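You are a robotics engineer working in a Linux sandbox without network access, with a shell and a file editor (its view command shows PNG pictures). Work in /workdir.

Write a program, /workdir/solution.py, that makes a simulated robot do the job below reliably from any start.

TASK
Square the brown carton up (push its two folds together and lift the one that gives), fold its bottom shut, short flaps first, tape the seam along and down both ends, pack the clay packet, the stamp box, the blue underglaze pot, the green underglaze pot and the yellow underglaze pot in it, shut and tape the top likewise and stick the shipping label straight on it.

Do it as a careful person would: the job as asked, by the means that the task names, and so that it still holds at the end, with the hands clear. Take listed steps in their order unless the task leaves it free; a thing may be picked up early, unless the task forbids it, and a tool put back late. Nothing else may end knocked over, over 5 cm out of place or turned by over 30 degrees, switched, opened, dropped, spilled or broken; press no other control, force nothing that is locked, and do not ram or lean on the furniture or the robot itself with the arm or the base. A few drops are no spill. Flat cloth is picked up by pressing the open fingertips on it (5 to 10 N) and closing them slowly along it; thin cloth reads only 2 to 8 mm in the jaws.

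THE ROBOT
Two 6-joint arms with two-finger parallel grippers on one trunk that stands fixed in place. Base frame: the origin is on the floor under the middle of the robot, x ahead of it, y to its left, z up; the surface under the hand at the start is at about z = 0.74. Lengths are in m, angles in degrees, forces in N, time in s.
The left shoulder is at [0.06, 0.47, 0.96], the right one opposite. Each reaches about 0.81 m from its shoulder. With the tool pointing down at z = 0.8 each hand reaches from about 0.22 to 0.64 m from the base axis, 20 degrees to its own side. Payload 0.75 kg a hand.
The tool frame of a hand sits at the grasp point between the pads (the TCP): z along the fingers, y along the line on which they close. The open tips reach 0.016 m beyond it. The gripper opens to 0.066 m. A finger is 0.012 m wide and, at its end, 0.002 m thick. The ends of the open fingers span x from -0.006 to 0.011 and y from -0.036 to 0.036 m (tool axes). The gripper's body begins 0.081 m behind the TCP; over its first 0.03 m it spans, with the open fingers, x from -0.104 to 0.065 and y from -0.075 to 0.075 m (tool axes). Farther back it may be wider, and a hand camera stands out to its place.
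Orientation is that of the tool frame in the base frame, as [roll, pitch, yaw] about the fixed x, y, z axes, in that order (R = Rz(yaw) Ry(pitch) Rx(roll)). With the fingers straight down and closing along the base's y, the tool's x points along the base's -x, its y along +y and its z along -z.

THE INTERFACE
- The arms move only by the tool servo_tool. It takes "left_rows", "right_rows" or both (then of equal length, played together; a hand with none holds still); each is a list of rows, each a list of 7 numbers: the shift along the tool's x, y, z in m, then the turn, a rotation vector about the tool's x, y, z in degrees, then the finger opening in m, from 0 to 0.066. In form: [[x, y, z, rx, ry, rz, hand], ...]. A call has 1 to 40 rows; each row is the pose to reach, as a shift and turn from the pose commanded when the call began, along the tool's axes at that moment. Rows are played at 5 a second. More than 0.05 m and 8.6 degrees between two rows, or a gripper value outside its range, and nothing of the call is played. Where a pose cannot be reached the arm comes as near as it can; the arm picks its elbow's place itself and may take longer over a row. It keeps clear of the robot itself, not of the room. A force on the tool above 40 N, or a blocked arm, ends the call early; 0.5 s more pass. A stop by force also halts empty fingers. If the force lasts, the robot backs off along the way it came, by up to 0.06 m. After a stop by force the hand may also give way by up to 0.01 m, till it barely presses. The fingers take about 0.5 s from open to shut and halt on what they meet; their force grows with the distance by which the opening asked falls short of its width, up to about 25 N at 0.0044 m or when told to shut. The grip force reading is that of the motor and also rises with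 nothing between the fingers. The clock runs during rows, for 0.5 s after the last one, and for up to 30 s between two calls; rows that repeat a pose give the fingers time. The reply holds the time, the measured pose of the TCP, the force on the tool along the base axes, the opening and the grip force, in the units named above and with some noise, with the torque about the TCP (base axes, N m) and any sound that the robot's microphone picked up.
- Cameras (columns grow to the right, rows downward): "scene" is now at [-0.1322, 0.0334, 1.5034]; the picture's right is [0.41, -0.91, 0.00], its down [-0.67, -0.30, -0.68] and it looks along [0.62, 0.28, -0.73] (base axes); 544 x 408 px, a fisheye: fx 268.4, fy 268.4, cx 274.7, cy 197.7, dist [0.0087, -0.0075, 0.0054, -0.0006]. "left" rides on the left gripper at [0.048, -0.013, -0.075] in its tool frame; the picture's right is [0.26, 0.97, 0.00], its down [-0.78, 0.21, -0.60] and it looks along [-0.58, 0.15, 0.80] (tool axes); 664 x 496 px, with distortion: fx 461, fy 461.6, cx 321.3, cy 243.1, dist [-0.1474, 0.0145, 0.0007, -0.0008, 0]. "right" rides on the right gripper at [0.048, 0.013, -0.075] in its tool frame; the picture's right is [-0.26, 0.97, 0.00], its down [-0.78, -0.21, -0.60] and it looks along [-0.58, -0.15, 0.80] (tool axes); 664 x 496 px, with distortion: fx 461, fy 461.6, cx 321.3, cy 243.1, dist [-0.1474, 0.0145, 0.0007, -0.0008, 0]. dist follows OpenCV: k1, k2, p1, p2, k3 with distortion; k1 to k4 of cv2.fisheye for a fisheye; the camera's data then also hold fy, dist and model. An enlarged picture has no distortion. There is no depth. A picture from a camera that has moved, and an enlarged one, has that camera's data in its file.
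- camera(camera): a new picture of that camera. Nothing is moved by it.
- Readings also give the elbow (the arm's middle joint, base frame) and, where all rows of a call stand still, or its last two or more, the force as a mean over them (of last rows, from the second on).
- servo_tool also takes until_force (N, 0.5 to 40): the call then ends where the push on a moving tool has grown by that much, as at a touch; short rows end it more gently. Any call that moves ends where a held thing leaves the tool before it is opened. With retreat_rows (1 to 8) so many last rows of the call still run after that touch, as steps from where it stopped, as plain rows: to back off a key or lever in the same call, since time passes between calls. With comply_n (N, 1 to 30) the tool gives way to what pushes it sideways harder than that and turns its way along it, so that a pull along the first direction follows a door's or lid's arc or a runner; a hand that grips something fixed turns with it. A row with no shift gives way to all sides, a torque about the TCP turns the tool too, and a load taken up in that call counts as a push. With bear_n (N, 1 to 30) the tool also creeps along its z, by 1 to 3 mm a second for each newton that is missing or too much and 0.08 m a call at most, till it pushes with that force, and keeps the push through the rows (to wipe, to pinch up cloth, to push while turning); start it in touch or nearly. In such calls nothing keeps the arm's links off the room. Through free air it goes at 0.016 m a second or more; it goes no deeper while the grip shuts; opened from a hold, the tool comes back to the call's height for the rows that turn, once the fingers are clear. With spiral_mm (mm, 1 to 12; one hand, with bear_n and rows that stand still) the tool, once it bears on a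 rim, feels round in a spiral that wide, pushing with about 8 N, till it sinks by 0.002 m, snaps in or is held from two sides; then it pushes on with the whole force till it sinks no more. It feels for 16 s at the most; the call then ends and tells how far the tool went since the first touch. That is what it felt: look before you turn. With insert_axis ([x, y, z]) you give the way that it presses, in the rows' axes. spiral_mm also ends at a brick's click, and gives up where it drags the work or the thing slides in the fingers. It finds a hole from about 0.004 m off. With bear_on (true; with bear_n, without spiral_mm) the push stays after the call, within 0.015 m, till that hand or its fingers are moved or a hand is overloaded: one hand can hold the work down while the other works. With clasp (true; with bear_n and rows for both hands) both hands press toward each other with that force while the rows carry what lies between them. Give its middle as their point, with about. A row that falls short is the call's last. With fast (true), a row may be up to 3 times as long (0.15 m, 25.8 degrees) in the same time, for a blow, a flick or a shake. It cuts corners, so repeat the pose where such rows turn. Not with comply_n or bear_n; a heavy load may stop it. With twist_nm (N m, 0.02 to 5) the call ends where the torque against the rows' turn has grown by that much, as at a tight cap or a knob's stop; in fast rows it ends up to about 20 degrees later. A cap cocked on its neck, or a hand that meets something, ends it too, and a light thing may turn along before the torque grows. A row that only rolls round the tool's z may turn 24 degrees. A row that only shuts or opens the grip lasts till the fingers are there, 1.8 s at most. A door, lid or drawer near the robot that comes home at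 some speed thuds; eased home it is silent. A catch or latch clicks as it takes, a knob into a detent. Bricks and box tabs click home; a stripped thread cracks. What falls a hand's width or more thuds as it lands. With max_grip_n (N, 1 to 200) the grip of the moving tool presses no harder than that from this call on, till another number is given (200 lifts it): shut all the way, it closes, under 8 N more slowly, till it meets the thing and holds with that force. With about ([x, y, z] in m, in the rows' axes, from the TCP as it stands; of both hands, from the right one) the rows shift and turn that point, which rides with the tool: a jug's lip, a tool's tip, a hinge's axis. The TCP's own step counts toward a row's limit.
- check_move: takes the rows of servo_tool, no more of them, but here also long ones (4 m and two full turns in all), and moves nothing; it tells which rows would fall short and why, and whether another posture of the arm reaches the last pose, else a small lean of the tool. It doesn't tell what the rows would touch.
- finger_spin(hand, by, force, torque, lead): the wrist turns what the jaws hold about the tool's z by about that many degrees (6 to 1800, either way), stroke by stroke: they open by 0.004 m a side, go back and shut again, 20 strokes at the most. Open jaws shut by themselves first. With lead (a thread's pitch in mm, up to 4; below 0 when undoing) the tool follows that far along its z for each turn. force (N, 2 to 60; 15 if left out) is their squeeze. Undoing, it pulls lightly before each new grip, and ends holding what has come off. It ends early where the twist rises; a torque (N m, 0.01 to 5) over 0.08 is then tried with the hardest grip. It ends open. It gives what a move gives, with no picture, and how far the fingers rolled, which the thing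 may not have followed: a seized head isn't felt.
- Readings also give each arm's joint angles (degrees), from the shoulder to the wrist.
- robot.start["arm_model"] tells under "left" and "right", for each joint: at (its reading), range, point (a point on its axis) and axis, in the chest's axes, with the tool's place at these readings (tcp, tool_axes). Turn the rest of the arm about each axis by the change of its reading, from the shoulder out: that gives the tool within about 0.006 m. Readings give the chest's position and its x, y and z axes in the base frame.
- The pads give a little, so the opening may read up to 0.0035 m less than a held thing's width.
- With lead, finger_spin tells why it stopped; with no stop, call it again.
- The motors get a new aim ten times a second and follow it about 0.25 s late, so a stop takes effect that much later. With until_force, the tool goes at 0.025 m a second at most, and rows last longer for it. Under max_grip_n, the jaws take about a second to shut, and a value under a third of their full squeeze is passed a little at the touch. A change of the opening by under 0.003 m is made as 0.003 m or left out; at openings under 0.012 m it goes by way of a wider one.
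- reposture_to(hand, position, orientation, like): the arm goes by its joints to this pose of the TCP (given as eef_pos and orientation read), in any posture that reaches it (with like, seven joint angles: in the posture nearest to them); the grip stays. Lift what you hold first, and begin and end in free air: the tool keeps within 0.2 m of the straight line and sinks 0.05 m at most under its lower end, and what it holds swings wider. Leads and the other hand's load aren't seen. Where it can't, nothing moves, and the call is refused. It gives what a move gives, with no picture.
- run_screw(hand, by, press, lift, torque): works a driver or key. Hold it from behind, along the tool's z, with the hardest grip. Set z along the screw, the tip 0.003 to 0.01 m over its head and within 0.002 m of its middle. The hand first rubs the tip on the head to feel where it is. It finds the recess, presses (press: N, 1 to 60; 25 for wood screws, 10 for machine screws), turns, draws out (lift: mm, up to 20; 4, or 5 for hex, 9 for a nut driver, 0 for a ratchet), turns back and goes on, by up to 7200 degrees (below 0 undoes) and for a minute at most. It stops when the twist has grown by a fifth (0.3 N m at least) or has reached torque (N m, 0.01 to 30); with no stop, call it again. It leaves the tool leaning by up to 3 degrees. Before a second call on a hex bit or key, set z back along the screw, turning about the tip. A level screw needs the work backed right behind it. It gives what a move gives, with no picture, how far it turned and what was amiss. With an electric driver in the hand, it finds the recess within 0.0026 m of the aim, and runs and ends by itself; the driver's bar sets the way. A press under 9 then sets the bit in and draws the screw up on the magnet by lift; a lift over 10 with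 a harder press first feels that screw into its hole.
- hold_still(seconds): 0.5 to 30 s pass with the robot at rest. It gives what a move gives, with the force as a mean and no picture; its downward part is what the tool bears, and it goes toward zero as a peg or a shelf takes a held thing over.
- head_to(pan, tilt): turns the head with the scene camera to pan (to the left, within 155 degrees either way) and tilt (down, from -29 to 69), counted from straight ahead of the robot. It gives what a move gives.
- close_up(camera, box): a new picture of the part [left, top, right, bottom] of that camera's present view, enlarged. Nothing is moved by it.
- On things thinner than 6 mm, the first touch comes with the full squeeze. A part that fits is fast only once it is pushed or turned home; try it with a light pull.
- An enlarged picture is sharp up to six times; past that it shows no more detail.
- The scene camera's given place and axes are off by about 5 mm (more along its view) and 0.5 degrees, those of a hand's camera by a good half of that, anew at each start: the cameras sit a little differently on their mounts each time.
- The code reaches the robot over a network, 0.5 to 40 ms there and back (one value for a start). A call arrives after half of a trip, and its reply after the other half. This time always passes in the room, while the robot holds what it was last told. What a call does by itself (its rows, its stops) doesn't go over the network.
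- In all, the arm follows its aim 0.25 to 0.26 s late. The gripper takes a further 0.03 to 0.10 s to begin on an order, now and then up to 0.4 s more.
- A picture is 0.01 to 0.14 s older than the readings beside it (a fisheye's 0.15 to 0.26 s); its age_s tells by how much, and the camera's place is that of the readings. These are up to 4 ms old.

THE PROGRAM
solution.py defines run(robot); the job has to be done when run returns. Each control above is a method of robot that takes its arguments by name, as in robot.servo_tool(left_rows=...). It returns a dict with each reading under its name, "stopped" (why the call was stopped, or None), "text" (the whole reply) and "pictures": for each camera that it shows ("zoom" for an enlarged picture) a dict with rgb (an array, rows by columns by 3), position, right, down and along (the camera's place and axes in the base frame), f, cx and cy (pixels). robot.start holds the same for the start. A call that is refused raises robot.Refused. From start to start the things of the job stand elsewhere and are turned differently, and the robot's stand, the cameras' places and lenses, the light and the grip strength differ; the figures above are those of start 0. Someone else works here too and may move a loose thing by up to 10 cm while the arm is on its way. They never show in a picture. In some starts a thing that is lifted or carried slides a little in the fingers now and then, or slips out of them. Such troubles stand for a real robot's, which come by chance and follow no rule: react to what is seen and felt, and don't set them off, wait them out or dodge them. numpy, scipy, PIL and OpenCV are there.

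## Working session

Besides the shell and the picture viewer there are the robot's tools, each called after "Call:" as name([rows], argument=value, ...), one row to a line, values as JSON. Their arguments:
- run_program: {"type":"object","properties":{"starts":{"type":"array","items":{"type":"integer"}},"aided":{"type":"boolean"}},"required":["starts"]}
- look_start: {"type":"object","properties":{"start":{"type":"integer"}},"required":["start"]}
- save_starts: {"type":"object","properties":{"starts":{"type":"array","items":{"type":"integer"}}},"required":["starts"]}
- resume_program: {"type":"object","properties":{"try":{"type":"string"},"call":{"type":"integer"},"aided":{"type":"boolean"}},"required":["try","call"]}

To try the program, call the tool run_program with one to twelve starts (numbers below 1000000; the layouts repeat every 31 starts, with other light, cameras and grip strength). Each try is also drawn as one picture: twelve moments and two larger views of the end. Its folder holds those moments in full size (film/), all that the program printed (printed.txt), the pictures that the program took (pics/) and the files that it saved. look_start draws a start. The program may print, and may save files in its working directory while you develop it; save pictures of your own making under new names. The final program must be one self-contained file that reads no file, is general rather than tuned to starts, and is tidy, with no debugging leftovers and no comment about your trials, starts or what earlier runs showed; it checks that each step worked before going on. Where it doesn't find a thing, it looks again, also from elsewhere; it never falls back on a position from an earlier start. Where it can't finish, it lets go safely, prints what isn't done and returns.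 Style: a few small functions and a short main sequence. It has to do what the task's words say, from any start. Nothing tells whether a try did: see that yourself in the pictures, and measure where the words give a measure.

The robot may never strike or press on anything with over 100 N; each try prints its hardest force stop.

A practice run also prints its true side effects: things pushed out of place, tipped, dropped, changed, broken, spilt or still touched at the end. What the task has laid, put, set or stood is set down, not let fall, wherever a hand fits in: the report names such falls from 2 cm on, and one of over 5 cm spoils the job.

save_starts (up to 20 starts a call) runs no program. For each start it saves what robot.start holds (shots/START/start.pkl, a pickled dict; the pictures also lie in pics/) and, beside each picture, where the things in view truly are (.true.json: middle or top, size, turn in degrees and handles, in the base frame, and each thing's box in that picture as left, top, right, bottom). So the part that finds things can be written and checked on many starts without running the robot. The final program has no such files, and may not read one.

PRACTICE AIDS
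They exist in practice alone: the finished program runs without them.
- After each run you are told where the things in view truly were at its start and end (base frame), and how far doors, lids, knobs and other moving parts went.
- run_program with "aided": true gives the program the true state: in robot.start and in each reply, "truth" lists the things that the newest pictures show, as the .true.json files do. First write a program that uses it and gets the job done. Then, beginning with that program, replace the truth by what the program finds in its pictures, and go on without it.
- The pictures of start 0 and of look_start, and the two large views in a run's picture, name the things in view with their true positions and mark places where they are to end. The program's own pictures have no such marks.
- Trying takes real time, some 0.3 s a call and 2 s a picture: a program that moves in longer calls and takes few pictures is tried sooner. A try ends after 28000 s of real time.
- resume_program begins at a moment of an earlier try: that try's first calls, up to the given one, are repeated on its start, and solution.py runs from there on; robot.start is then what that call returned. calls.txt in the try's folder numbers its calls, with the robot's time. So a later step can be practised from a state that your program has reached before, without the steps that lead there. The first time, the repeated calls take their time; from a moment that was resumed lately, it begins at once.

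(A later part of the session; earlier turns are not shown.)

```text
truly, at the start (base frame, m): brown carton middle [0.505, -0.113, 0.742], turned -109.0 degrees; clay packet middle [0.492, 0.232, 0.759], turned -147.0 degrees; brown carton inside top [0.458, -0.097, 0.818], turned -109.0 degrees; stamp box middle [0.433, 0.072, 0.756], turned 70.0 degrees; blue underglaze pot middle [0.313, 0.171, 0.763], turned 173.0 degrees; green underglaze pot middle [0.348, 0.104, 0.763], turned 59.0 degrees; yellow underglaze pot middle [0.373, 0.293, 0.763], turned -79.0 degrees; shipping label middle [0.635, 0.142, 0.815], turned -90.0 degrees; brown carton front bottom flap middle [0.416, -0.083, 0.742], turned to 0.0 degrees (shut 90.0, open 0.0); brown carton left bottom flap middle [0.431, -0.051, 0.748], turned to 0.0 degrees (shut 90.0, open 0.0); brown carton back bottom flap middle [0.368, -0.225, 0.751], turned to 0.0 degrees (shut 90.0, open 0.0); brown carton left wall middle [0.516, -0.08, 0.748], turned to 2.0 degrees (shut 90.0, open 0.0); brown carton back wall middle [0.457, -0.255, 0.751], turned to 178.0 degrees (shut 90.0, open 0.0); brown carton left top flap middle [0.602, -0.109, 0.748], turned to 0.0 degrees (shut 90.0, open 0.0); brown carton front top flap middle [0.594, -0.143, 0.742], turned to 0.0 degrees (shut 90.0, open 0.0); brown carton back top flap middle [0.546, -0.285, 0.751], turned to 0.0 degrees (shut 90.0, open 0.0)
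truly, at the end (base frame, m): brown carton middle [0.433, -0.039, 0.797], turned -39.0 degrees; yellow underglaze pot middle [0.371, -0.092, 0.768], turned -28.0 degrees; shipping label middle [0.407, -0.081, 0.855], turned -130.0 degrees; middle mould piece middle [0.485, 0.613, 0.779], turned -98.0 degrees; middle mould piece middle [0.55, 0.528, 0.779], turned -85.0 degrees; red tape gun middle [0.54, -0.49, 0.769], turned 10.0 degrees; brown carton back top flap middle [0.364, -0.132, 0.853], turned to 90.3 degrees (shut 90.0, open 0.0); brown carton back wall middle [0.34, -0.161, 0.797], turned to 92.0 degrees (shut 90.0, open 0.0); red wedge middle [0.475, 0.736, 0.797], turned -90.0 degrees; brown carton right top flap middle [0.443, -0.148, 0.848], turned to 91.1 degrees (shut 90.0, open 0.0); pressure block middle [0.595, 0.615, 0.775], turned -86.0 degrees; brown carton right wall middle [0.473, -0.171, 0.797], turned to 88.0 degrees (shut 90.0, open 0.0)
truly, parts that move: brown carton front bottom flap turns from 90 (shut) to 0 (open) degrees: 0 at the start, -31.2 to 90.6 on the way, 90 at the end; brown carton left bottom flap turns from 90 (shut) to 0 (open) degrees: 0 at the start, -2.5 to 154.1 on the way, 89.7 at the end; brown carton back bottom flap turns from 90 (shut) to 0 (open) degrees: 0 at the start, -32.4 to 90.6 on the way, 90 at the end; brown carton left wall turns from 90 (shut) to 0 (open) degrees: 2 at the start, 2 to 135 on the way, 88 at the end; brown carton back wall turns from 90 (shut) to 0 (open) degrees: 178 at the start, 45 to 178 on the way, 92 at the end; brown carton left top flap turns from 90 (shut) to 0 (open) degrees: 0 at the start, -84.6 to 155.8 on the way, 93.6 at the end; brown carton front top flap turns from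 90 (shut) to 0 (open) degrees: 0 at the start, -123.9 to 90.5 on the way, 90.4 at the end; brown carton back top flap turns from 90 (shut) to 0 (open) degrees: 0 at the start, -29.5 to 90.6 on the way, 90.3 at the end

start 191: the program ran to its end; ended at 1153 s after 537 calls; force stops 0; side effects: none; picture: runs/174_start191/film.png
truly, at the start (base frame, m): brown carton middle [0.388, -0.106, 0.742], turned -81.0 degrees; clay packet middle [0.54, 0.319, 0.759], turned -61.0 degrees; brown carton inside top [0.339, -0.114, 0.818], turned -81.0 degrees; stamp box middle [0.465, 0.139, 0.756], turned -99.0 degrees; blue underglaze pot middle [0.369, 0.176, 0.763], turned -87.0 degrees; green underglaze pot middle [0.318, 0.311, 0.763], turned 55.0 degrees; yellow underglaze pot middle [0.404, 0.058, 0.763], turned -6.0 degrees; shipping label middle [0.574, 0.174, 0.815], turned -92.0 degrees; brown carton left bottom flap middle [0.294, -0.086, 0.748], turned to 0.0 degrees (shut 90.0, open 0.0); label feeder middle [0.6, 0.173, 0.777], turned -92.0 degrees; brown carton front bottom flap middle [0.295, -0.121, 0.742], turned to 0.0 degrees (shut 90.0, open 0.0); brown carton left wall middle [0.382, -0.071, 0.748], turned to 2.0 degrees (shut 90.0, open 0.0); brown carton left top flap middle [0.471, -0.057, 0.748], turned to 0.0 degrees (shut 90.0, open 0.0); brown carton front top flap middle [0.481, -0.091, 0.742], turned to 0.0 degrees (shut 90.0, open 0.0); brown carton back bottom flap middle [0.319, -0.269, 0.751], turned to 0.0 degrees (shut 90.0, open 0.0); brown carton back wall middle [0.412, -0.254, 0.751], turned to 178.0 degrees (shut 90.0, open 0.0)
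truly, at the end (base frame, m): brown carton middle [0.448, -0.045, 0.797], turned -40.0 degrees; yellow underglaze pot middle [0.389, -0.096, 0.766], turned 46.0 degrees; shipping label middle [0.422, -0.086, 0.855], turned -131.0 degrees; red tape gun middle [0.452, -0.479, 0.769], turned 7.0 degrees; middle mould piece middle [0.5, 0.578, 0.779], turned -85.0 degrees; middle mould piece middle [0.435, 0.663, 0.779], turned -98.0 degrees; brown carton back top flap middle [0.379, -0.137, 0.853], turned to 90.1 degrees (shut 90.0, open 0.0); brown carton back wall middle [0.354, -0.166, 0.797], turned to 92.3 degrees (shut 90.0, open 0.0); brown carton right top flap middle [0.457, -0.154, 0.849], turned to 90.7 degrees (shut 90.0, open 0.0); pressure block middle [0.545, 0.665, 0.775], turned -86.0 degrees; red wedge middle [0.425, 0.786, 0.797], turned -90.0 degrees; brown carton right wall middle [0.487, -0.178, 0.797], turned to 87.7 degrees (shut 90.0, open 0.0)
truly, parts that move: brown carton left bottom flap turns from 90 (shut) to 0 (open) degrees: 0 at the start, -2.5 to 153.9 on the way, 89.7 at the end; brown carton front bottom flap turns from 90 (shut) to 0 (open) degrees: 0 at the start, -34 to 90.6 on the way, 90 at the end; brown carton left wall turns from 90 (shut) to 0 (open) degrees: 2 at the start, 2 to 135 on the way, 87.7 at the end; brown carton left top flap turns from 90 (shut) to 0 (open) degrees: 0 at the start, -84.6 to 155.7 on the way, 93.8 at the end; brown carton front top flap turns from 90 (shut) to 0 (open) degrees: 0 at the start, -118.4 to 90.4 on the way, 90.4 at the end; brown carton back bottom flap turns from 90 (shut) to 0 (open) degrees: 0 at the start, -32 to 90.5 on the way, 90 at the end; brown carton back wall turns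 from 90 (shut) to 0 (open) degrees: 178 at the start, 45 to 178 on the way, 92.3 at the end; brown carton back top flap turns from 90 (shut) to 0 (open) degrees: 0 at the start, -33.4 to 90.5 on the way, 90.1 at the end

start 192: the program ran to its end; ended at 1289 s after 615 calls; force stops 0; side effects: none; picture: runs/174_start192/film.png
truly, at the start (base frame, m): brown carton middle [0.409, -0.134, 0.742], turned -70.0 degrees; clay packet middle [0.486, 0.18, 0.759], turned -129.0 degrees; brown carton inside top [0.362, -0.15, 0.818], turned -70.0 degrees; stamp box middle [0.43, 0.047, 0.756], turned -86.0 degrees; blue underglaze pot middle [0.298, 0.125, 0.763], turned 48.0 degrees; green underglaze pot middle [0.39, 0.123, 0.763], turned -71.0 degrees; yellow underglaze pot middle [0.332, 0.046, 0.763], turned 60.0 degrees; shipping label middle [0.587, 0.101, 0.815], turned -87.0 degrees; brown carton left bottom flap middle [0.312, -0.131, 0.748], turned to 0.0 degrees (shut 90.0, open 0.0); brown carton front bottom flap middle [0.32, -0.165, 0.742], turned to 0.0 degrees (shut 90.0, open 0.0); brown carton left wall middle [0.397, -0.101, 0.748], turned to 2.0 degrees (shut 90.0, open 0.0); brown carton left top flap middle [0.481, -0.07, 0.748], turned to 0.0 degrees (shut 90.0, open 0.0); brown carton back bottom flap middle [0.371, -0.307, 0.751], turned to 0.0 degrees (shut 90.0, open 0.0); label feeder middle [0.613, 0.103, 0.777], turned -87.0 degrees; brown carton front top flap middle [0.497, -0.102, 0.742], turned to 0.0 degrees (shut 90.0, open 0.0); brown carton back wall middle [0.459, -0.275, 0.751], turned to 178.0 degrees (shut 90.0, open 0.0)
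truly, at the end (base frame, m): brown carton middle [0.435, -0.04, 0.797], turned -41.0 degrees; yellow underglaze pot middle [0.373, -0.091, 0.766], turned 114.0 degrees; shipping label middle [0.407, -0.079, 0.855], turned -132.0 degrees; middle mould piece middle [0.435, 0.563, 0.779], turned -98.0 degrees; middle mould piece middle [0.5, 0.478, 0.779], turned -85.0 degrees; red wedge middle [0.425, 0.686, 0.797], turned -90.0 degrees; red tape gun middle [0.485, -0.491, 0.769], turned 13.0 degrees; pressure block middle [0.545, 0.565, 0.775], turned -86.0 degrees; brown carton back top flap middle [0.363, -0.131, 0.853], turned to 90.2 degrees (shut 90.0, open 0.0); brown carton right top flap middle [0.441, -0.15, 0.849], turned to 90.9 degrees (shut 90.0, open 0.0); brown carton back wall middle [0.338, -0.16, 0.797], turned to 92.6 degrees (shut 90.0, open 0.0); slip funnel middle [0.425, 0.737, 0.769], turned -90.0 degrees; brown carton right wall middle [0.471, -0.174, 0.797], turned to 87.4 degrees (shut 90.0, open 0.0)
truly, parts that move: brown carton left bottom flap turns from 90 (shut) to 0 (open) degrees: 0 at the start, -1.1 to 154.2 on the way, 89.7 at the end; brown carton front bottom flap turns from 90 (shut) to 0 (open) degrees: 0 at the start, -32.1 to 90.6 on the way, 90 at the end; brown carton left wall turns from 90 (shut) to 0 (open) degrees: 2 at the start, 2 to 135 on the way, 87.4 at the end; brown carton left top flap turns from 90 (shut) to 0 (open) degrees: 0 at the start, -85.3 to 156.2 on the way, 94.2 at the end; brown carton back bottom flap turns from 90 (shut) to 0 (open) degrees: 0 at the start, -32.4 to 90.5 on the way, 90 at the end; brown carton front top flap turns from 90 (shut) to 0 (open) degrees: 0 at the start, -126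 to 90.4 on the way, 90.4 at the end; brown carton back wall turns from 90 (shut) to 0 (open) degrees: 178 at the start, 45 to 178 on the way, 92.6 at the end; brown carton back top flap turns from 90 (shut) to 0 (open) degrees: 0 at the start, -33 to 90.7 on the way, 90.2 at the end

start 193: the program ran to its end; ended at 1130 s after 530 calls; force stops 0; side effects: none; picture: runs/174_start193/film.png
truly, at the start (base frame, m): brown carton middle [0.389, -0.074, 0.742], turned -76.0 degrees; clay packet middle [0.452, 0.282, 0.759], turned 64.0 degrees; brown carton inside top [0.341, -0.086, 0.818], turned -76.0 degrees; stamp box middle [0.468, 0.152, 0.756], turned 127.0 degrees; blue underglaze pot middle [0.366, 0.25, 0.763], turned 90.0 degrees; green underglaze pot middle [0.338, 0.159, 0.763], turned 139.0 degrees; yellow underglaze pot middle [0.324, 0.318, 0.763], turned -26.0 degrees; shipping label middle [0.59, 0.271, 0.815], turned -68.0 degrees; brown carton left bottom flap middle [0.294, -0.061, 0.748], turned to 0.0 degrees (shut 90.0, open 0.0); brown carton front bottom flap middle [0.298, -0.096, 0.742], turned to 0.0 degrees (shut 90.0, open 0.0); brown carton left wall middle [0.381, -0.04, 0.748], turned to 2.0 degrees (shut 90.0, open 0.0); brown carton back bottom flap middle [0.333, -0.242, 0.751], turned to 0.0 degrees (shut 90.0, open 0.0); brown carton left top flap middle [0.468, -0.019, 0.748], turned to 0.0 degrees (shut 90.0, open 0.0); brown carton front top flap middle [0.48, -0.052, 0.742], turned to 0.0 degrees (shut 90.0, open 0.0); brown carton back wall middle [0.424, -0.22, 0.751], turned to 178.0 degrees (shut 90.0, open 0.0); label feeder middle [0.614, 0.281, 0.777], turned -68.0 degrees
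truly, at the end (base frame, m): brown carton middle [0.437, -0.04, 0.797], turned -39.0 degrees; yellow underglaze pot middle [0.377, -0.093, 0.766], turned 26.0 degrees; shipping label middle [0.412, -0.081, 0.855], turned -129.0 degrees; middle mould piece middle [0.5, 0.579, 0.779], turned -85.0 degrees; red tape gun middle [0.498, -0.424, 0.769], turned -8.0 degrees; middle mould piece middle [0.435, 0.664, 0.779], turned -98.0 degrees; brown carton back top flap middle [0.367, -0.132, 0.853], turned to 90.4 degrees (shut 90.0, open 0.0); brown carton back wall middle [0.343, -0.162, 0.797], turned to 91.0 degrees (shut 90.0, open 0.0); brown carton right top flap middle [0.447, -0.148, 0.846], turned to 94.5 degrees (shut 90.0, open 0.0); pressure block middle [0.545, 0.665, 0.775], turned -86.0 degrees; red wedge middle [0.425, 0.786, 0.797], turned -90.0 degrees; brown carton right wall middle [0.477, -0.171, 0.797], turned to 89.0 degrees (shut 90.0, open 0.0)
truly, parts that move: brown carton left bottom flap turns from 90 (shut) to 0 (open) degrees: 0 at the start, -1.2 to 155.1 on the way, 89.7 at the end; brown carton front bottom flap turns from 90 (shut) to 0 (open) degrees: 0 at the start, -32.2 to 91 on the way, 90 at the end; brown carton left wall turns from 90 (shut) to 0 (open) degrees: 2 at the start, 2 to 135 on the way, 89 at the end; brown carton back bottom flap turns from 90 (shut) to 0 (open) degrees: 0 at the start, -31 to 90.9 on the way, 90.1 at the end; brown carton left top flap turns from 90 (shut) to 0 (open) degrees: 0 at the start, -85.2 to 156.2 on the way, 97.5 at the end; brown carton front top flap turns from 90 (shut) to 0 (open) degrees: 0 at the start, -125.5 to 90.8 on the way, 90.7 at the end; brown carton back wall turns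 from 90 (shut) to 0 (open) degrees: 178 at the start, 45 to 178 on the way, 91 at the end; brown carton back top flap turns from 90 (shut) to 0 (open) degrees: 0 at the start, -30.8 to 91.1 on the way, 90.4 at the end

start 194: the program ran to its end; ended at 1134 s after 533 calls; force stops 0; side effects: none; picture: runs/174_start194/film.png
truly, at the start (base frame, m): brown carton middle [0.425, -0.153, 0.742], turned -90.0 degrees; clay packet middle [0.395, 0.248, 0.759], turned 107.0 degrees; brown carton inside top [0.375, -0.153, 0.818], turned -90.0 degrees; stamp box middle [0.462, 0.027, 0.756], turned 105.0 degrees; blue underglaze pot middle [0.387, 0.128, 0.763], turned -87.0 degrees; green underglaze pot middle [0.322, 0.17, 0.763], turned 30.0 degrees; yellow underglaze pot middle [0.499, 0.186, 0.763], turned -138.0 degrees; shipping label middle [0.585, 0.092, 0.815], turned -90.0 degrees; brown carton left bottom flap middle [0.335, -0.118, 0.748], turned to 0.0 degrees (shut 90.0, open 0.0); brown carton front bottom flap middle [0.331, -0.153, 0.742], turned to 0.0 degrees (shut 90.0, open 0.0); brown carton left wall middle [0.425, -0.118, 0.748], turned to 2.0 degrees (shut 90.0, open 0.0); label feeder middle [0.611, 0.092, 0.777], turned -90.0 degrees; brown carton left top flap middle [0.515, -0.118, 0.748], turned to 0.0 degrees (shut 90.0, open 0.0); brown carton back bottom flap middle [0.331, -0.303, 0.751], turned to 0.0 degrees (shut 90.0, open 0.0); brown carton front top flap middle [0.519, -0.153, 0.742], turned to 0.0 degrees (shut 90.0, open 0.0); brown carton back wall middle [0.425, -0.303, 0.751], turned to 178.0 degrees (shut 90.0, open 0.0)
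truly, at the end (base frame, m): brown carton middle [0.434, -0.043, 0.797], turned -42.0 degrees; yellow underglaze pot middle [0.372, -0.093, 0.766], turned -85.0 degrees; shipping label middle [0.409, -0.082, 0.855], turned -132.0 degrees; middle mould piece middle [0.435, 0.564, 0.779], turned -98.0 degrees; middle mould piece middle [0.5, 0.479, 0.779], turned -85.0 degrees; red wedge middle [0.425, 0.686, 0.797], turned -90.0 degrees; red tape gun middle [0.479, -0.539, 0.769], turned 10.0 degrees; pressure block middle [0.545, 0.565, 0.775], turned -86.0 degrees; brown carton back top flap middle [0.362, -0.133, 0.853], turned to 90.3 degrees (shut 90.0, open 0.0); brown carton right top flap middle [0.439, -0.153, 0.849], turned to 90.5 degrees (shut 90.0, open 0.0); brown carton back wall middle [0.336, -0.162, 0.797], turned to 92.5 degrees (shut 90.0, open 0.0); slip funnel middle [0.425, 0.737, 0.769], turned -90.0 degrees; brown carton right wall middle [0.468, -0.177, 0.797], turned to 87.5 degrees (shut 90.0, open 0.0)
truly, parts that move: brown carton left bottom flap turns from 90 (shut) to 0 (open) degrees: 0 at the start, -3.4 to 155.5 on the way, 89.7 at the end; brown carton front bottom flap turns from 90 (shut) to 0 (open) degrees: 0 at the start, -33.3 to 90.5 on the way, 90 at the end; brown carton left wall turns from 90 (shut) to 0 (open) degrees: 2 at the start, 2 to 135 on the way, 87.5 at the end; brown carton left top flap turns from 90 (shut) to 0 (open) degrees: 0 at the start, -85.4 to 156.2 on the way, 93.4 at the end; brown carton back bottom flap turns from 90 (shut) to 0 (open) degrees: 0 at the start, -32 to 90.5 on the way, 90 at the end; brown carton front top flap turns from 90 (shut) to 0 (open) degrees: 0 at the start, -125.1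 to 90.4 on the way, 90.4 at the end; brown carton back wall turns from 90 (shut) to 0 (open) degrees: 178 at the start, 45 to 178 on the way, 92.5 at the end; brown carton right bottom flap turns from 90 (shut) to 0 (open) degrees: -0 at the start, -0 to 160 on the way, 89.7 at the end

start 195: the program ran to its end; ended at 1192 s after 561 calls; force stops 0; side effects: none; picture: runs/174_start195/film.png
truly, at the start (base frame, m): brown carton middle [0.363, -0.195, 0.742], turned -86.0 degrees; clay packet middle [0.446, 0.2, 0.759], turned 29.0 degrees; brown carton inside top [0.314, -0.198, 0.818], turned -86.0 degrees; stamp box middle [0.42, -0.003, 0.756], turned 84.0 degrees; blue underglaze pot middle [0.304, 0.158, 0.763], turned 99.0 degrees; green underglaze pot middle [0.534, -0.096, 0.763], turned 158.0 degrees; yellow underglaze pot middle [0.318, 0.009, 0.763], turned -107.0 degrees; shipping label middle [0.624, 0.099, 0.815], turned -82.0 degrees; brown carton left wall middle [0.361, -0.16, 0.748], turned to 2.0 degrees (shut 90.0, open 0.0); brown carton left bottom flap middle [0.271, -0.166, 0.748], turned to 0.0 degrees (shut 90.0, open 0.0); brown carton left top flap middle [0.451, -0.154, 0.748], turned to 0.0 degrees (shut 90.0, open 0.0); brown carton front bottom flap middle [0.27, -0.201, 0.742], turned to 0.0 degrees (shut 90.0, open 0.0); brown carton front top flap middle [0.457, -0.188, 0.742], turned to 0.0 degrees (shut 90.0, open 0.0); brown carton back wall middle [0.373, -0.344, 0.751], turned to 178.0 degrees (shut 90.0, open 0.0); brown carton back bottom flap middle [0.28, -0.35, 0.751], turned to 0.0 degrees (shut 90.0, open 0.0); brown carton back top flap middle [0.467, -0.338, 0.751], turned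 to 0.0 degrees (shut 90.0, open 0.0)
truly, at the end (base frame, m): brown carton middle [0.428, -0.043, 0.797], turned -39.0 degrees; yellow underglaze pot middle [0.369, -0.091, 0.768], turned -56.0 degrees; shipping label middle [0.393, -0.081, 0.855], turned -130.0 degrees; middle mould piece middle [0.435, 0.563, 0.779], turned -98.0 degrees; middle mould piece middle [0.5, 0.478, 0.779], turned -85.0 degrees; red tape gun middle [0.473, -0.522, 0.769], turned 12.0 degrees; red wedge middle [0.425, 0.686, 0.797], turned -90.0 degrees; pressure block middle [0.545, 0.565, 0.775], turned -86.0 degrees; brown carton back top flap middle [0.36, -0.137, 0.853], turned to 90.3 degrees (shut 90.0, open 0.0); brown carton back wall middle [0.336, -0.166, 0.797], turned to 92.6 degrees (shut 90.0, open 0.0); brown carton right top flap middle [0.438, -0.152, 0.849], turned to 90.8 degrees (shut 90.0, open 0.0); slip funnel middle [0.425, 0.737, 0.769], turned -90.0 degrees; brown carton right wall middle [0.468, -0.175, 0.797], turned to 87.4 degrees (shut 90.0, open 0.0)
truly, parts that move: brown carton left wall turns from 90 (shut) to 0 (open) degrees: 2 at the start, 2 to 135 on the way, 87.4 at the end; brown carton left bottom flap turns from 90 (shut) to 0 (open) degrees: 0 at the start, -2.2 to 156.1 on the way, 89.7 at the end; brown carton left top flap turns from 90 (shut) to 0 (open) degrees: 0 at the start, -84.1 to 156.8 on the way, 94.6 at the end; brown carton front bottom flap turns from 90 (shut) to 0 (open) degrees: 0 at the start, -32.6 to 90.5 on the way, 90 at the end; brown carton front top flap turns from 90 (shut) to 0 (open) degrees: 0 at the start, -123.4 to 90.5 on the way, 90.4 at the end; brown carton back wall turns from 90 (shut) to 0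 (open) degrees: 178 at the start, 45 to 178 on the way, 92.6 at the end; brown carton back bottom flap turns from 90 (shut) to 0 (open) degrees: 0 at the start, -33.3 to 90.5 on the way, 90 at the end; brown carton back top flap turns from 90 (shut) to 0 (open) degrees: 0 at the start, -30.5 to 90.6 on the way, 90.3 at the end

start 196: the program ran to its end; ended at 1108 s after 530 calls; force stops 0; side effects: none; picture: runs/174_start196/film.png
truly, at the start (base frame, m): clay packet middle [0.365, 0.276, 0.759], turned 114.0 degrees; brown carton inside top [0.383, -0.108, 0.818], turned -128.0 degrees; stamp box middle [0.312, 0.163, 0.756], turned 78.0 degrees; blue underglaze pot middle [0.515, 0.28, 0.763], turned 109.0 degrees; green underglaze pot middle [0.315, 0.089, 0.763], turned 162.0 degrees; yellow underglaze pot middle [0.276, 0.25, 0.763], turned 6.0 degrees; shipping label middle [0.546, 0.134, 0.815], turned -116.0 degrees; brown carton left bottom flap middle [0.373, -0.056, 0.748], turned to 0.0 degrees (shut 90.0, open 0.0); brown carton front bottom flap middle [0.348, -0.081, 0.742], turned to 0.0 degrees (shut 90.0, open 0.0); brown carton left wall middle [0.444, -0.111, 0.748], turned to 2.0 degrees (shut 90.0, open 0.0); brown carton back bottom flap middle [0.256, -0.2, 0.751], turned to 0.0 degrees (shut 90.0, open 0.0); brown carton back wall middle [0.33, -0.257, 0.751], turned to 178.0 degrees (shut 90.0, open 0.0); label feeder middle [0.569, 0.122, 0.777], turned -116.0 degrees; brown carton left top flap middle [0.515, -0.166, 0.748], turned to 0.0 degrees (shut 90.0, open 0.0); brown carton front top flap middle [0.496, -0.197, 0.742], turned to 0.0 degrees (shut 90.0, open 0.0); brown carton back top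 flap middle [0.404, -0.315, 0.751], turned to 0.0 degrees (shut 90.0, open 0.0)
truly, at the end (base frame, m): brown carton middle [0.433, -0.043, 0.797], turned -39.0 degrees; yellow underglaze pot middle [0.374, -0.097, 0.766], turned 65.0 degrees; shipping label middle [0.411, -0.084, 0.855], turned -129.0 degrees; middle mould piece middle [0.45, 0.529, 0.779], turned -85.0 degrees; middle mould piece middle [0.385, 0.614, 0.779], turned -98.0 degrees; red tape gun middle [0.454, -0.509, 0.769], turned -20.0 degrees; pressure block middle [0.495, 0.615, 0.775], turned -86.0 degrees; red wedge middle [0.375, 0.736, 0.797], turned -90.0 degrees; brown carton back top flap middle [0.366, -0.137, 0.853], turned to 90.3 degrees (shut 90.0, open 0.0); brown carton back wall middle [0.342, -0.167, 0.797], turned to 92.5 degrees (shut 90.0, open 0.0); brown carton right top flap middle [0.444, -0.152, 0.849], turned to 90.8 degrees (shut 90.0, open 0.0); brown carton right wall middle [0.475, -0.175, 0.797], turned to 87.5 degrees (shut 90.0, open 0.0); slip funnel middle [0.375, 0.787, 0.769], turned -90.0 degrees
truly, parts that move: brown carton left bottom flap turns from 90 (shut) to 0 (open) degrees: 0 at the start, -1.9 to 154.8 on the way, 89.7 at the end; brown carton front bottom flap turns from 90 (shut) to 0 (open) degrees: 0 at the start, -33.8 to 90.6 on the way, 90 at the end; brown carton left wall turns from 90 (shut) to 0 (open) degrees: 2 at the start, 2 to 135 on the way, 87.5 at the end; brown carton back bottom flap turns from 90 (shut) to 0 (open) degrees: 0 at the start, -32.3 to 90.5 on the way, 90 at the end; brown carton back wall turns from 90 (shut) to 0 (open) degrees: 178 at the start, 45 to 178 on the way, 92.5 at the end; brown carton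 left top flap turns from 90 (shut) to 0 (open) degrees: 0 at the start, -85.6 to 156.4 on the way, 94.2 at the end; brown carton front top flap turns from 90 (shut) to 0 (open) degrees: 0 at the start, -118.1 to 90.5 on the way, 90.4 at the end; brown carton back top flap turns from 90 (shut) to 0 (open) degrees: 0 at the start, -31.5 to 90.4 on the way, 90.3 at the end

start 197: the program ran to its end; ended at 194 s after 98 calls; force stops 0; side effects: none; picture: runs/174_start197/film.png
truly, at the start (base frame, m): brown carton middle [0.428, -0.102, 0.742], turned -63.0 degrees; clay packet middle [0.41, 0.199, 0.759], turned -79.0 degrees; brown carton inside top [0.384, -0.125, 0.818], turned -63.0 degrees; stamp box middle [0.604, 0.064, 0.756], turned -74.0 degrees; blue underglaze pot middle [0.32, 0.207, 0.763], turned -107.0 degrees; green underglaze pot middle [0.281, 0.053, 0.763], turned -88.0 degrees; yellow underglaze pot middle [0.401, 0.116, 0.763], turned 140.0 degrees; shipping label middle [0.539, 0.188, 0.815], turned -85.0 degrees; brown carton left bottom flap middle [0.332, -0.112, 0.748], turned to 0.0 degrees (shut 90.0, open 0.0); brown carton front bottom flap middle [0.345, -0.145, 0.742], turned to 0.0 degrees (shut 90.0, open 0.0); brown carton left wall middle [0.412, -0.071, 0.748], turned to 2.0 degrees (shut 90.0, open 0.0); label feeder middle [0.564, 0.19, 0.777], turned -85.0 degrees; brown carton back bottom flap middle [0.414, -0.278, 0.751], turned to 0.0 degrees (shut 90.0, open 0.0); brown carton left top flap middle [0.492, -0.029, 0.748], turned to 0.0 degrees (shut 90.0, open 0.0); brown carton back wall middle [0.497, -0.235, 0.751], turned to 178.0 degrees (shut 90.0, open 0.0); brown carton front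 top flap middle [0.512, -0.058, 0.742], turned to 0.0 degrees (shut 90.0, open 0.0)
truly, at the end (base frame, m): brown carton middle [0.428, -0.102, 0.742], turned -63.0 degrees; clay packet middle [0.27, 0.451, 0.759], turned -89.0 degrees; brown carton inside top [0.384, -0.125, 0.818], turned -63.0 degrees; stamp box middle [0.629, -0.007, 0.756], turned -77.0 degrees; blue underglaze pot middle [0.271, 0.54, 0.763], turned -107.0 degrees; green underglaze pot middle [0.35, 0.451, 0.763], turned -88.0 degrees; yellow underglaze pot middle [0.272, 0.361, 0.763], turned 136.0 degrees; shipping label middle [0.539, 0.188, 0.815], turned -85.0 degrees; middle mould piece middle [0.435, 0.564, 0.779], turned -98.0 degrees; middle mould piece middle [0.5, 0.479, 0.779], turned -85.0 degrees; red wedge middle [0.425, 0.686, 0.797], turned -90.0 degrees; red tape gun middle [0.497, -0.556, 0.769], turned -8.0 degrees; brown carton back bottom flap middle [0.414, -0.278, 0.751], turned to 0.0 degrees (shut 90.0, open 0.0); pressure block middle [0.545, 0.565, 0.775], turned -86.0 degrees; slip funnel middle [0.425, 0.737, 0.769], turned -90.0 degrees
truly, parts that move: brown carton left bottom flap turns from 90 (shut) to 0 (open) degrees: 0 at the start, 0 to 0 on the way, 0 at the end; brown carton front bottom flap turns from 90 (shut) to 0 (open) degrees: 0 at the start, 0 to 0 on the way, 0 at the end; brown carton left wall turns from 90 (shut) to 0 (open) degrees: 2 at the start, 2 to 2 on the way, 2 at the end; brown carton back bottom flap turns from 90 (shut) to 0 (open) degrees: 0 at the start, 0 to 0 on the way, 0 at the end; brown carton left top flap turns from 90 (shut) to 0 (open) degrees: 0 at the start, 0 to 0 on the way, 0 at the end; brown carton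 back wall turns from 90 (shut) to 0 (open) degrees: 178 at the start, 178 to 178 on the way, 178 at the end; brown carton front top flap turns from 90 (shut) to 0 (open) degrees: 0 at the start, 0 to 0 on the way, 0 at the end; brown carton back top flap turns from 90 (shut) to 0 (open) degrees: 0 at the start, 0 to 0 on the way, 0 at the end
Stopped: the stamp box is out of reach. Not done: make room on the table; square the carton up; stand it bottom up; spread the long bottom flaps; fold the short bottom flaps; shut and tape the bottom; turn the carton over; bend the top flaps out; pack the goods; raise the top flaps; fold the short top flaps; shut and tape the top; stick the label on.

start 198: the program ran to its end; ended at 1201 s after 560 calls; force stops 0; side effects: none; picture: runs/174_start198/film.png
truly, at the start (base frame, m): brown carton middle [0.484, -0.243, 0.742], turned -64.0 degrees; clay packet middle [0.481, 0.167, 0.759], turned 13.0 degrees; brown carton inside top [0.439, -0.264, 0.818], turned -64.0 degrees; stamp box middle [0.433, 0.038, 0.756], turned 73.0 degrees; blue underglaze pot middle [0.4, 0.151, 0.763], turned 177.0 degrees; green underglaze pot middle [0.613, 0.151, 0.763], turned 28.0 degrees; yellow underglaze pot middle [0.489, -0.061, 0.763], turned -2.0 degrees; shipping label middle [0.582, 0.003, 0.815], turned -91.0 degrees; red wedge middle [0.525, 0.636, 0.797], turned -90.0 degrees; brown carton left bottom flap middle [0.388, -0.25, 0.748], turned to 0.0 degrees (shut 90.0, open 0.0); brown carton front bottom flap middle [0.4, -0.284, 0.742], turned to 0.0 degrees (shut 90.0, open 0.0); slip funnel middle [0.525, 0.687, 0.769], turned -90.0 degrees; slip funnel middle [0.525, 0.733, 0.769],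 turned -90.0 degrees; brown carton left wall middle [0.469, -0.211, 0.748], turned to 2.0 degrees (shut 90.0, open 0.0); slip funnel middle [0.525, 0.779, 0.769], turned -90.0 degrees; funnel stand middle [0.525, 0.733, 0.751], turned -90.0 degrees
truly, at the end (base frame, m): brown carton middle [0.475, -0.036, 0.797], turned -37.0 degrees; yellow underglaze pot middle [0.416, -0.089, 0.768], turned 68.0 degrees; shipping label middle [0.455, -0.073, 0.855], turned -127.0 degrees; middle mould piece middle [0.535, 0.514, 0.779], turned -98.0 degrees; red wedge middle [0.525, 0.636, 0.797], turned -90.0 degrees; brown carton back top flap middle [0.41, -0.131, 0.853], turned to 90.2 degrees (shut 90.0, open 0.0); brown carton back wall middle [0.386, -0.161, 0.797], turned to 92.5 degrees (shut 90.0, open 0.0); middle mould piece middle [0.6, 0.429, 0.779], turned -85.0 degrees; brown carton right top flap middle [0.488, -0.144, 0.849], turned to 90.1 degrees (shut 90.0, open 0.0); slip funnel middle [0.525, 0.687, 0.769], turned -90.0 degrees
truly, parts that move: brown carton left bottom flap turns from 90 (shut) to 0 (open) degrees: 0 at the start, -6.5 to 147.6 on the way, 89.7 at the end; brown carton front bottom flap turns from 90 (shut) to 0 (open) degrees: 0 at the start, -31.9 to 90.4 on the way, 90 at the end; brown carton left wall turns from 90 (shut) to 0 (open) degrees: 2 at the start, 2 to 135 on the way, 87.5 at the end; brown carton back bottom flap turns from 90 (shut) to 0 (open) degrees: 0 at the start, -31.3 to 90.5 on the way, 90 at the end; brown carton back wall turns from 90 (shut) to 0 (open) degrees: 178 at the start, 45 to 178 on the way, 92.5 at the end; brown carton left top flap turns from 90 (shut) to 0 (open) degrees: 0 at the start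, -84.7 to 151.2 on the way, 91.1 at the end; brown carton front top flap turns from 90 (shut) to 0 (open) degrees: 0 at the start, -118 to 90.4 on the way, 90.3 at the end; brown carton back top flap turns from 90 (shut) to 0 (open) degrees: 0 at the start, -31.9 to 90.4 on the way, 90.2 at the end
```

```bash
cd /workdir; sed -n '15,/^def reach_in/p' dev/p5_items.py; sed -n '/def seek/,$p' dev/p1_sight.py
```

```text
# Points on the outside of the open hand (tool axes): the fingers, the rail and the two cameras.
HAND_POINTS = np.array([(x, y * side, z) for side in (1, -1) for x, y, z in (
    (0, 0.036, 0.016), (0, 0.046, -0.012), (0, 0.056, -0.04), (0.02, 0.075, -0.07), (-0.02, 0.075, -0.07),
    (0.065, 0.025, -0.063), (-0.104, 0.025, -0.096))])

# How a hand takes a good: its closing line turned from the good's width, its lean about that line, and its roll.
Grasp = namedtuple('Grasp', 'arm twist lean roll')


def grasp_way(grasp, good, grip=None):
    toward = azimuth(good.p - grasp.arm.shoulder)
    closing = heading(toward + 90 + wrap(good.yaw + grasp.twist - toward - 90, 180))
    R = rot(closing, grasp.lean) @ rot(np.cross(Z, closing), grasp.roll) @ frame(-Z, closing)
    return Way(level(good.p, TABLE + good.kind.grasp), R, grip)


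def within_reach(arm, way):
    return arm.reaches(way) and arm.reaches(way._replace(p=level(way.p, CARRY_HEIGHT)))


def choose_grasp(bench, name, arms):
    """The most upright grasp that is within reach and keeps clear of the neighbours."""
    good, blocks, pot = bench.goods[name], bench.blocks(name), is_round(bench.goods[name].kind)

    def awkwardness(g):
        return abs(g.lean) + 3 * abs(g.roll) + (0 if pot else 1.5 * abs(g.twist)) + 35 * arms.index(g.arm)

    options = product(arms, range(-90, 90, 15) if pot else range(-16, 17, 8), range(-40, 41, 5), [0] if pot else range(-16, 17, 4))
    best, lowest = None, np.inf
    for grasp in sorted(map(Grasp._make, options), key=awkwardness):
        if awkwardness(grasp) > lowest:
            break
        way = grasp_way(grasp, good)
        if within_reach(grasp.arm, way):
            crowding = max(0, 0.012 - clearance(way.p + HAND_POINTS @ way.R.T, blocks))
            cost = awkwardness(grasp) + 3000 * crowding + 2 * abs(way.R[0, 1])
            if cost < lowest:
                best, lowest = grasp, cost
    if best is None:
        raise Failure(f'the {name} is out of reach')
    return best


def travel(bot, arm, way, height):
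    """Up to that height, and on it to over way."""
    if arm.goal.p[2] < height - 0.005:
        bot.fly({arm: arm.touch(level(arm.goal.p, height) + arm.goal.R @ Z * TIP, arm.goal.R)})
    bot.swing({arm: way._replace(p=level(way.p, height))})


def holds(arm, kind):
    return -0.008 < arm.width - kind.width < 0.005


def look_closely(bot, arm, way, name, good, height):
    travel(bot, arm, way, height)
    bot.fly({arm: Way(way.p - way.R @ vec(-0.012, 0, 0.04) + Z * abs(way.R[2, 0]) * 0.03)})
    seen = fit_good(bot.picture(arm), GOODS[name], [good], 0.02, good.kind)
    log('   seen', name, seen and (mm(seen.p - good.p), round(seen.yaw - good.yaw), round(seen.score, 2), seen.kind.height))
    return seen


def lift(bot, arm, way, kind, height):
    """Close the jaws at way. True if they come up with a thing of that kind."""
    bot.fly({arm: way._replace(p=way.p - way.R @ Z * 0.04)}, 0.1)
    if not bot.gets_through({arm: way}, 0.06, until_force=22) or norm(arm.p - way.p) > 0.012:
        log('   off', arm)
        return False
    arm.trim(0.5)
    bot.move({arm: [Way(grip=0)] * 6}, max_grip_n=18)
    log('   grip', arm.width)
    if not holds(arm, kind):
        return False
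    arm.hold(kind.weight, ZERO, ZERO)
    drawn = way.p - way.R @ Z * 0.04
    bot.move({arm: [Way(drawn), Way(level(drawn, height))]}, 0.12)
    return holds(arm, kind)


def let_go(bot, arm, opening, height):
    arm.hold(0, ZERO, ZERO)
    bot.move({arm: [Way(grip=opening)] * 3}, max_grip_n=200)
    bot.fly({arm: arm.touch(level(arm.goal.p, height) + arm.goal.R @ Z * TIP, arm.goal.R, None, ZERO)}, 0.12)


def pick(bot, bench, name, arms, height):
    """The grasp, and how far the hand found the good from where the head's camera sees it."""
    for attempt in range(8):
        good, grasp = bench.goods[name], choose_grasp(bench, name, arms)
        arm, way = grasp.arm, grasp_way(grasp, good, OPEN)
        seen = look_closely(bot, arm, way, name, good, height) or (attempt > 1 and good)
        if seen and (seen.kind is not good.kind or norm(seen.p - good.p) > 0.016):
            bench.goods[name] = seen
        elif seen and lift(bot, arm, Way(level(seen.p, way.p[2]), rot(Z, seen.yaw - good.yaw) @ way.R), good.kind, height):
            return grasp, seen.p - good.p
        else:
            let_go(bot, arm, OPEN, height)
            bot.rest(arm)
            bench.see_good(name)
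    raise Failure(f'the {name} cannot be picked up')


def set_down(bot, arm, kind, point, height):
    for _ in range(3):
        if bot.gets_through({arm: Way(point - Z * 0.002)}, 0.04, until_force=14) or arm.p[2] < point[2] + 0.013:
            break
    log('   down', arm)
    let_go(bot, arm, kind.width + 0.008, height)


def look_for_dropped(bot, bench, name):
    for arm in bot.arms:
        if arm.weight:
            bench.goods[name] = bench.goods[name]._replace(p=level(arm.p, TABLE))
            let_go(bot, arm, OPEN, max(arm.p[2], TOP_UP + 0.12))
            bot.rest(arm)
    bench.see_good(name)


def parking_spots(bench):
    """Along the near edge, to the left of where the carton will be handled."""
    for y in (0.54, 0.45, 0.36, 0.63):
        near = max(0.275, bench.near + (0.035 if y < bench.left + 0.04 else -0.08))
        yield from (vec(x, y, TABLE) for x in np.arange(near, bench.near + 0.25, 0.01))


def handover_spots(bench):
    """Beside the flat carton, the nearest to the left arm first."""
    spots = [vec(x, y, TABLE) for x in np.arange(bench.near + 0.05, 0.56, 0.02) for y in np.arange(-0.14, 0.16, 0.02)]
    flat = Block(bench.flat.p, bench.flat.yaw, 0.38, 0.26, 0.01)
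    return sorted((p for p in spots if clearance(p, [flat]) > 0.05), key=lambda p: norm(p - bench.bot.left.shoulder))


def choose_spot(bench, name, grasp, held):
    """A free spot, and the waypoint that stands the good on it."""
    arm, kind, blocks = grasp.arm, bench.goods[name].kind, bench.blocks(name)
    room = np.array([(x * 0.053, y * (kind.length / 2 + 0.015), 0.01) for x, y in product(np.linspace(-1, 1, 7), repeat=2)])
    upright = rot(held[:, 1] * (1, 1, 0), grasp.lean) @ frame(-Z, held[:, 1])
    parking = product((90, -90, 0, 180), parking_spots(bench)) if arm.sign > 0 else []
    nearer = ((azimuth(held[:, 1]) + turn, spot) for spot in handover_spots(bench) for turn in (0, 20, -20, 40, -40))
    for yaw, spot in chain(parking, nearer):
        way = Way(level(spot, TABLE + kind.grasp), rot(Z, yaw - azimuth(held[:, 1])) @ upright)
        if within_reach(arm, way) and clearance(spot + room @ rot(Z, -yaw), blocks) > 0:
            return Good(spot, yaw, 1, kind), way
    raise Failure(f'there is no room for the {name}')


def shift(bot, bench, name):
    """Carry one of the goods to a parking spot, or with the right hand to where the left one reaches it."""
    grasp, _ = pick(bot, bench, name, bot.arms, CARRY_HEIGHT)
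    arm = grasp.arm
    good, way = choose_spot(bench, name, grasp, arm.goal.R)
    travel(bot, arm, way, CARRY_HEIGHT)
    bot.fly({arm: Way(way.p + Z * 0.02)}, 0.1)
    set_down(bot, arm, good.kind, way.p, CARRY_HEIGHT)
    bench.goods[name] = good
    if good.p[1] < PARKED:
        bot.rest(arm)
        bench.see_good(name)


def clear_the_table(bot, bench):
    """Stand the goods aside, the nearest to the left arm first."""
    for _ in range(12):
        waiting = [name for name, good in bench.goods.items() if good.p[1] < PARKED]
        if not waiting:
            return
        name = min(waiting, key=lambda name: norm(bench.goods[name].p - bot.left.shoulder))
        try:
            shift(bot, bench, name)
        except Dropped:
            look_for_dropped(bot, bench, name)
        except Blocked:
            bot.back_off(*bot.arms)
            bench.see_good(name)
    raise Failure('the goods cannot be stood aside')


def reach_in(bot, path):
    def seek(self, picture, name):
        last = self.goods.get(name)

        def allowed(p):
            on_table = 0.2 < p[0] < self.near + 0.43 and -0.35 < p[1] < self.left
            return ((on_table or (last and norm((p - last.p)[:2]) < 0.14))
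                    and clearance(level(p, TABLE), self.blocks(name)[1:]) > 0.005
                    and norm(p - level(self.feeder().p, p[2])) > 0.055)
        return find_good(picture, GOODS[name] if last else GOODS[name][:1], allowed)

    def see_goods(self):
        picture = self.bot.zoom(vec(self.near + 0.2, self.left - 0.22, TABLE), 0.34)
        for name in GOODS:
            self.goods[name] = self.seek(picture, name) or self.see_good(name)

    def see_good(self, name, free=()):
        last = self.goods.get(name)
        point, radius = (last.p, 0.2) if last else (vec(self.near + 0.2, self.left - 0.3, TABLE), 0.4)
        self.goods[name] = self.bot.find(name, lambda picture: self.seek(picture, name), point, radius, free)
        return self.goods[name]

    def feeder(self):
        return Block(self.label.p + heading(self.label.yaw) * 0.014, self.label.yaw, 0.145, 0.12, 0.078)

    def blocks(self, but=None):
        """The feeder, the part of the next table that is in use, and the goods."""
        in_use = [Block(vec(self.near + x + 0.3, self.left + y + 0.3, 0), 0, 0.6, 0.6, height) for x, y, height in ((0.13, 0.245, 0.1), (0.195, 0.16, 0.08))]
        return [self.feeder(), *in_use] + [Block(good.p, good.yaw, *good.kind[:3]) for name, good in self.goods.items() if name != but]
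```

```bash
cd /workdir && ls runs/174_start187/pics | grep png | awk -F_ '$1>48' | tr '\n' ' '; echo; ls runs/174_start197/pics | grep png | awk -F_ '$1>48' | tr '\n' ' '; python3 - <<'E'
import cv2,glob,os,numpy as np
ims=[]
for d,k in (('187',(80,112)),('197',(85,99))):
    fs=[f for f in sorted(glob.glob(f'runs/174_start{d}/pics/*.png')) if k[0]<=int(os.path.basename(f)[:3])<=k[1]][:4 if d=='197' else 8]
    for f in fs:
        i=cv2.resize(cv2.imread(f),(400,330)); ims.append(cv2.putText(i,d+' '+os.path.basename(f),(4,16),0,.5,(0,255,255),2))
ims+=[ims[0]*0]*(-len(ims)%4)
cv2.imwrite('tmp/m.png',np.vstack([np.hstack(ims[i:i+4]) for i in range(0,len(ims),4)]))
E
```

```text
049_right.png 052_right.png 057_left.png 072_left.png 086_left.png 092_zoom.png 096_left.png 102_zoom.png 105_left.png 111_zoom.png 115_left.png 120_zoom.png 124_left.png 129_zoom.png 133_left.png 138_zoom.png 142_left.png 147_zoom.png 151_left.png 156_zoom.png 160_left.png 165_zoom.png 169_left.png 174_zoom.png 178_left.png 183_zoom.png 
055_left.png 070_left.png 084_left.png 099_left.png 113_left.png 118_zoom.png 
```

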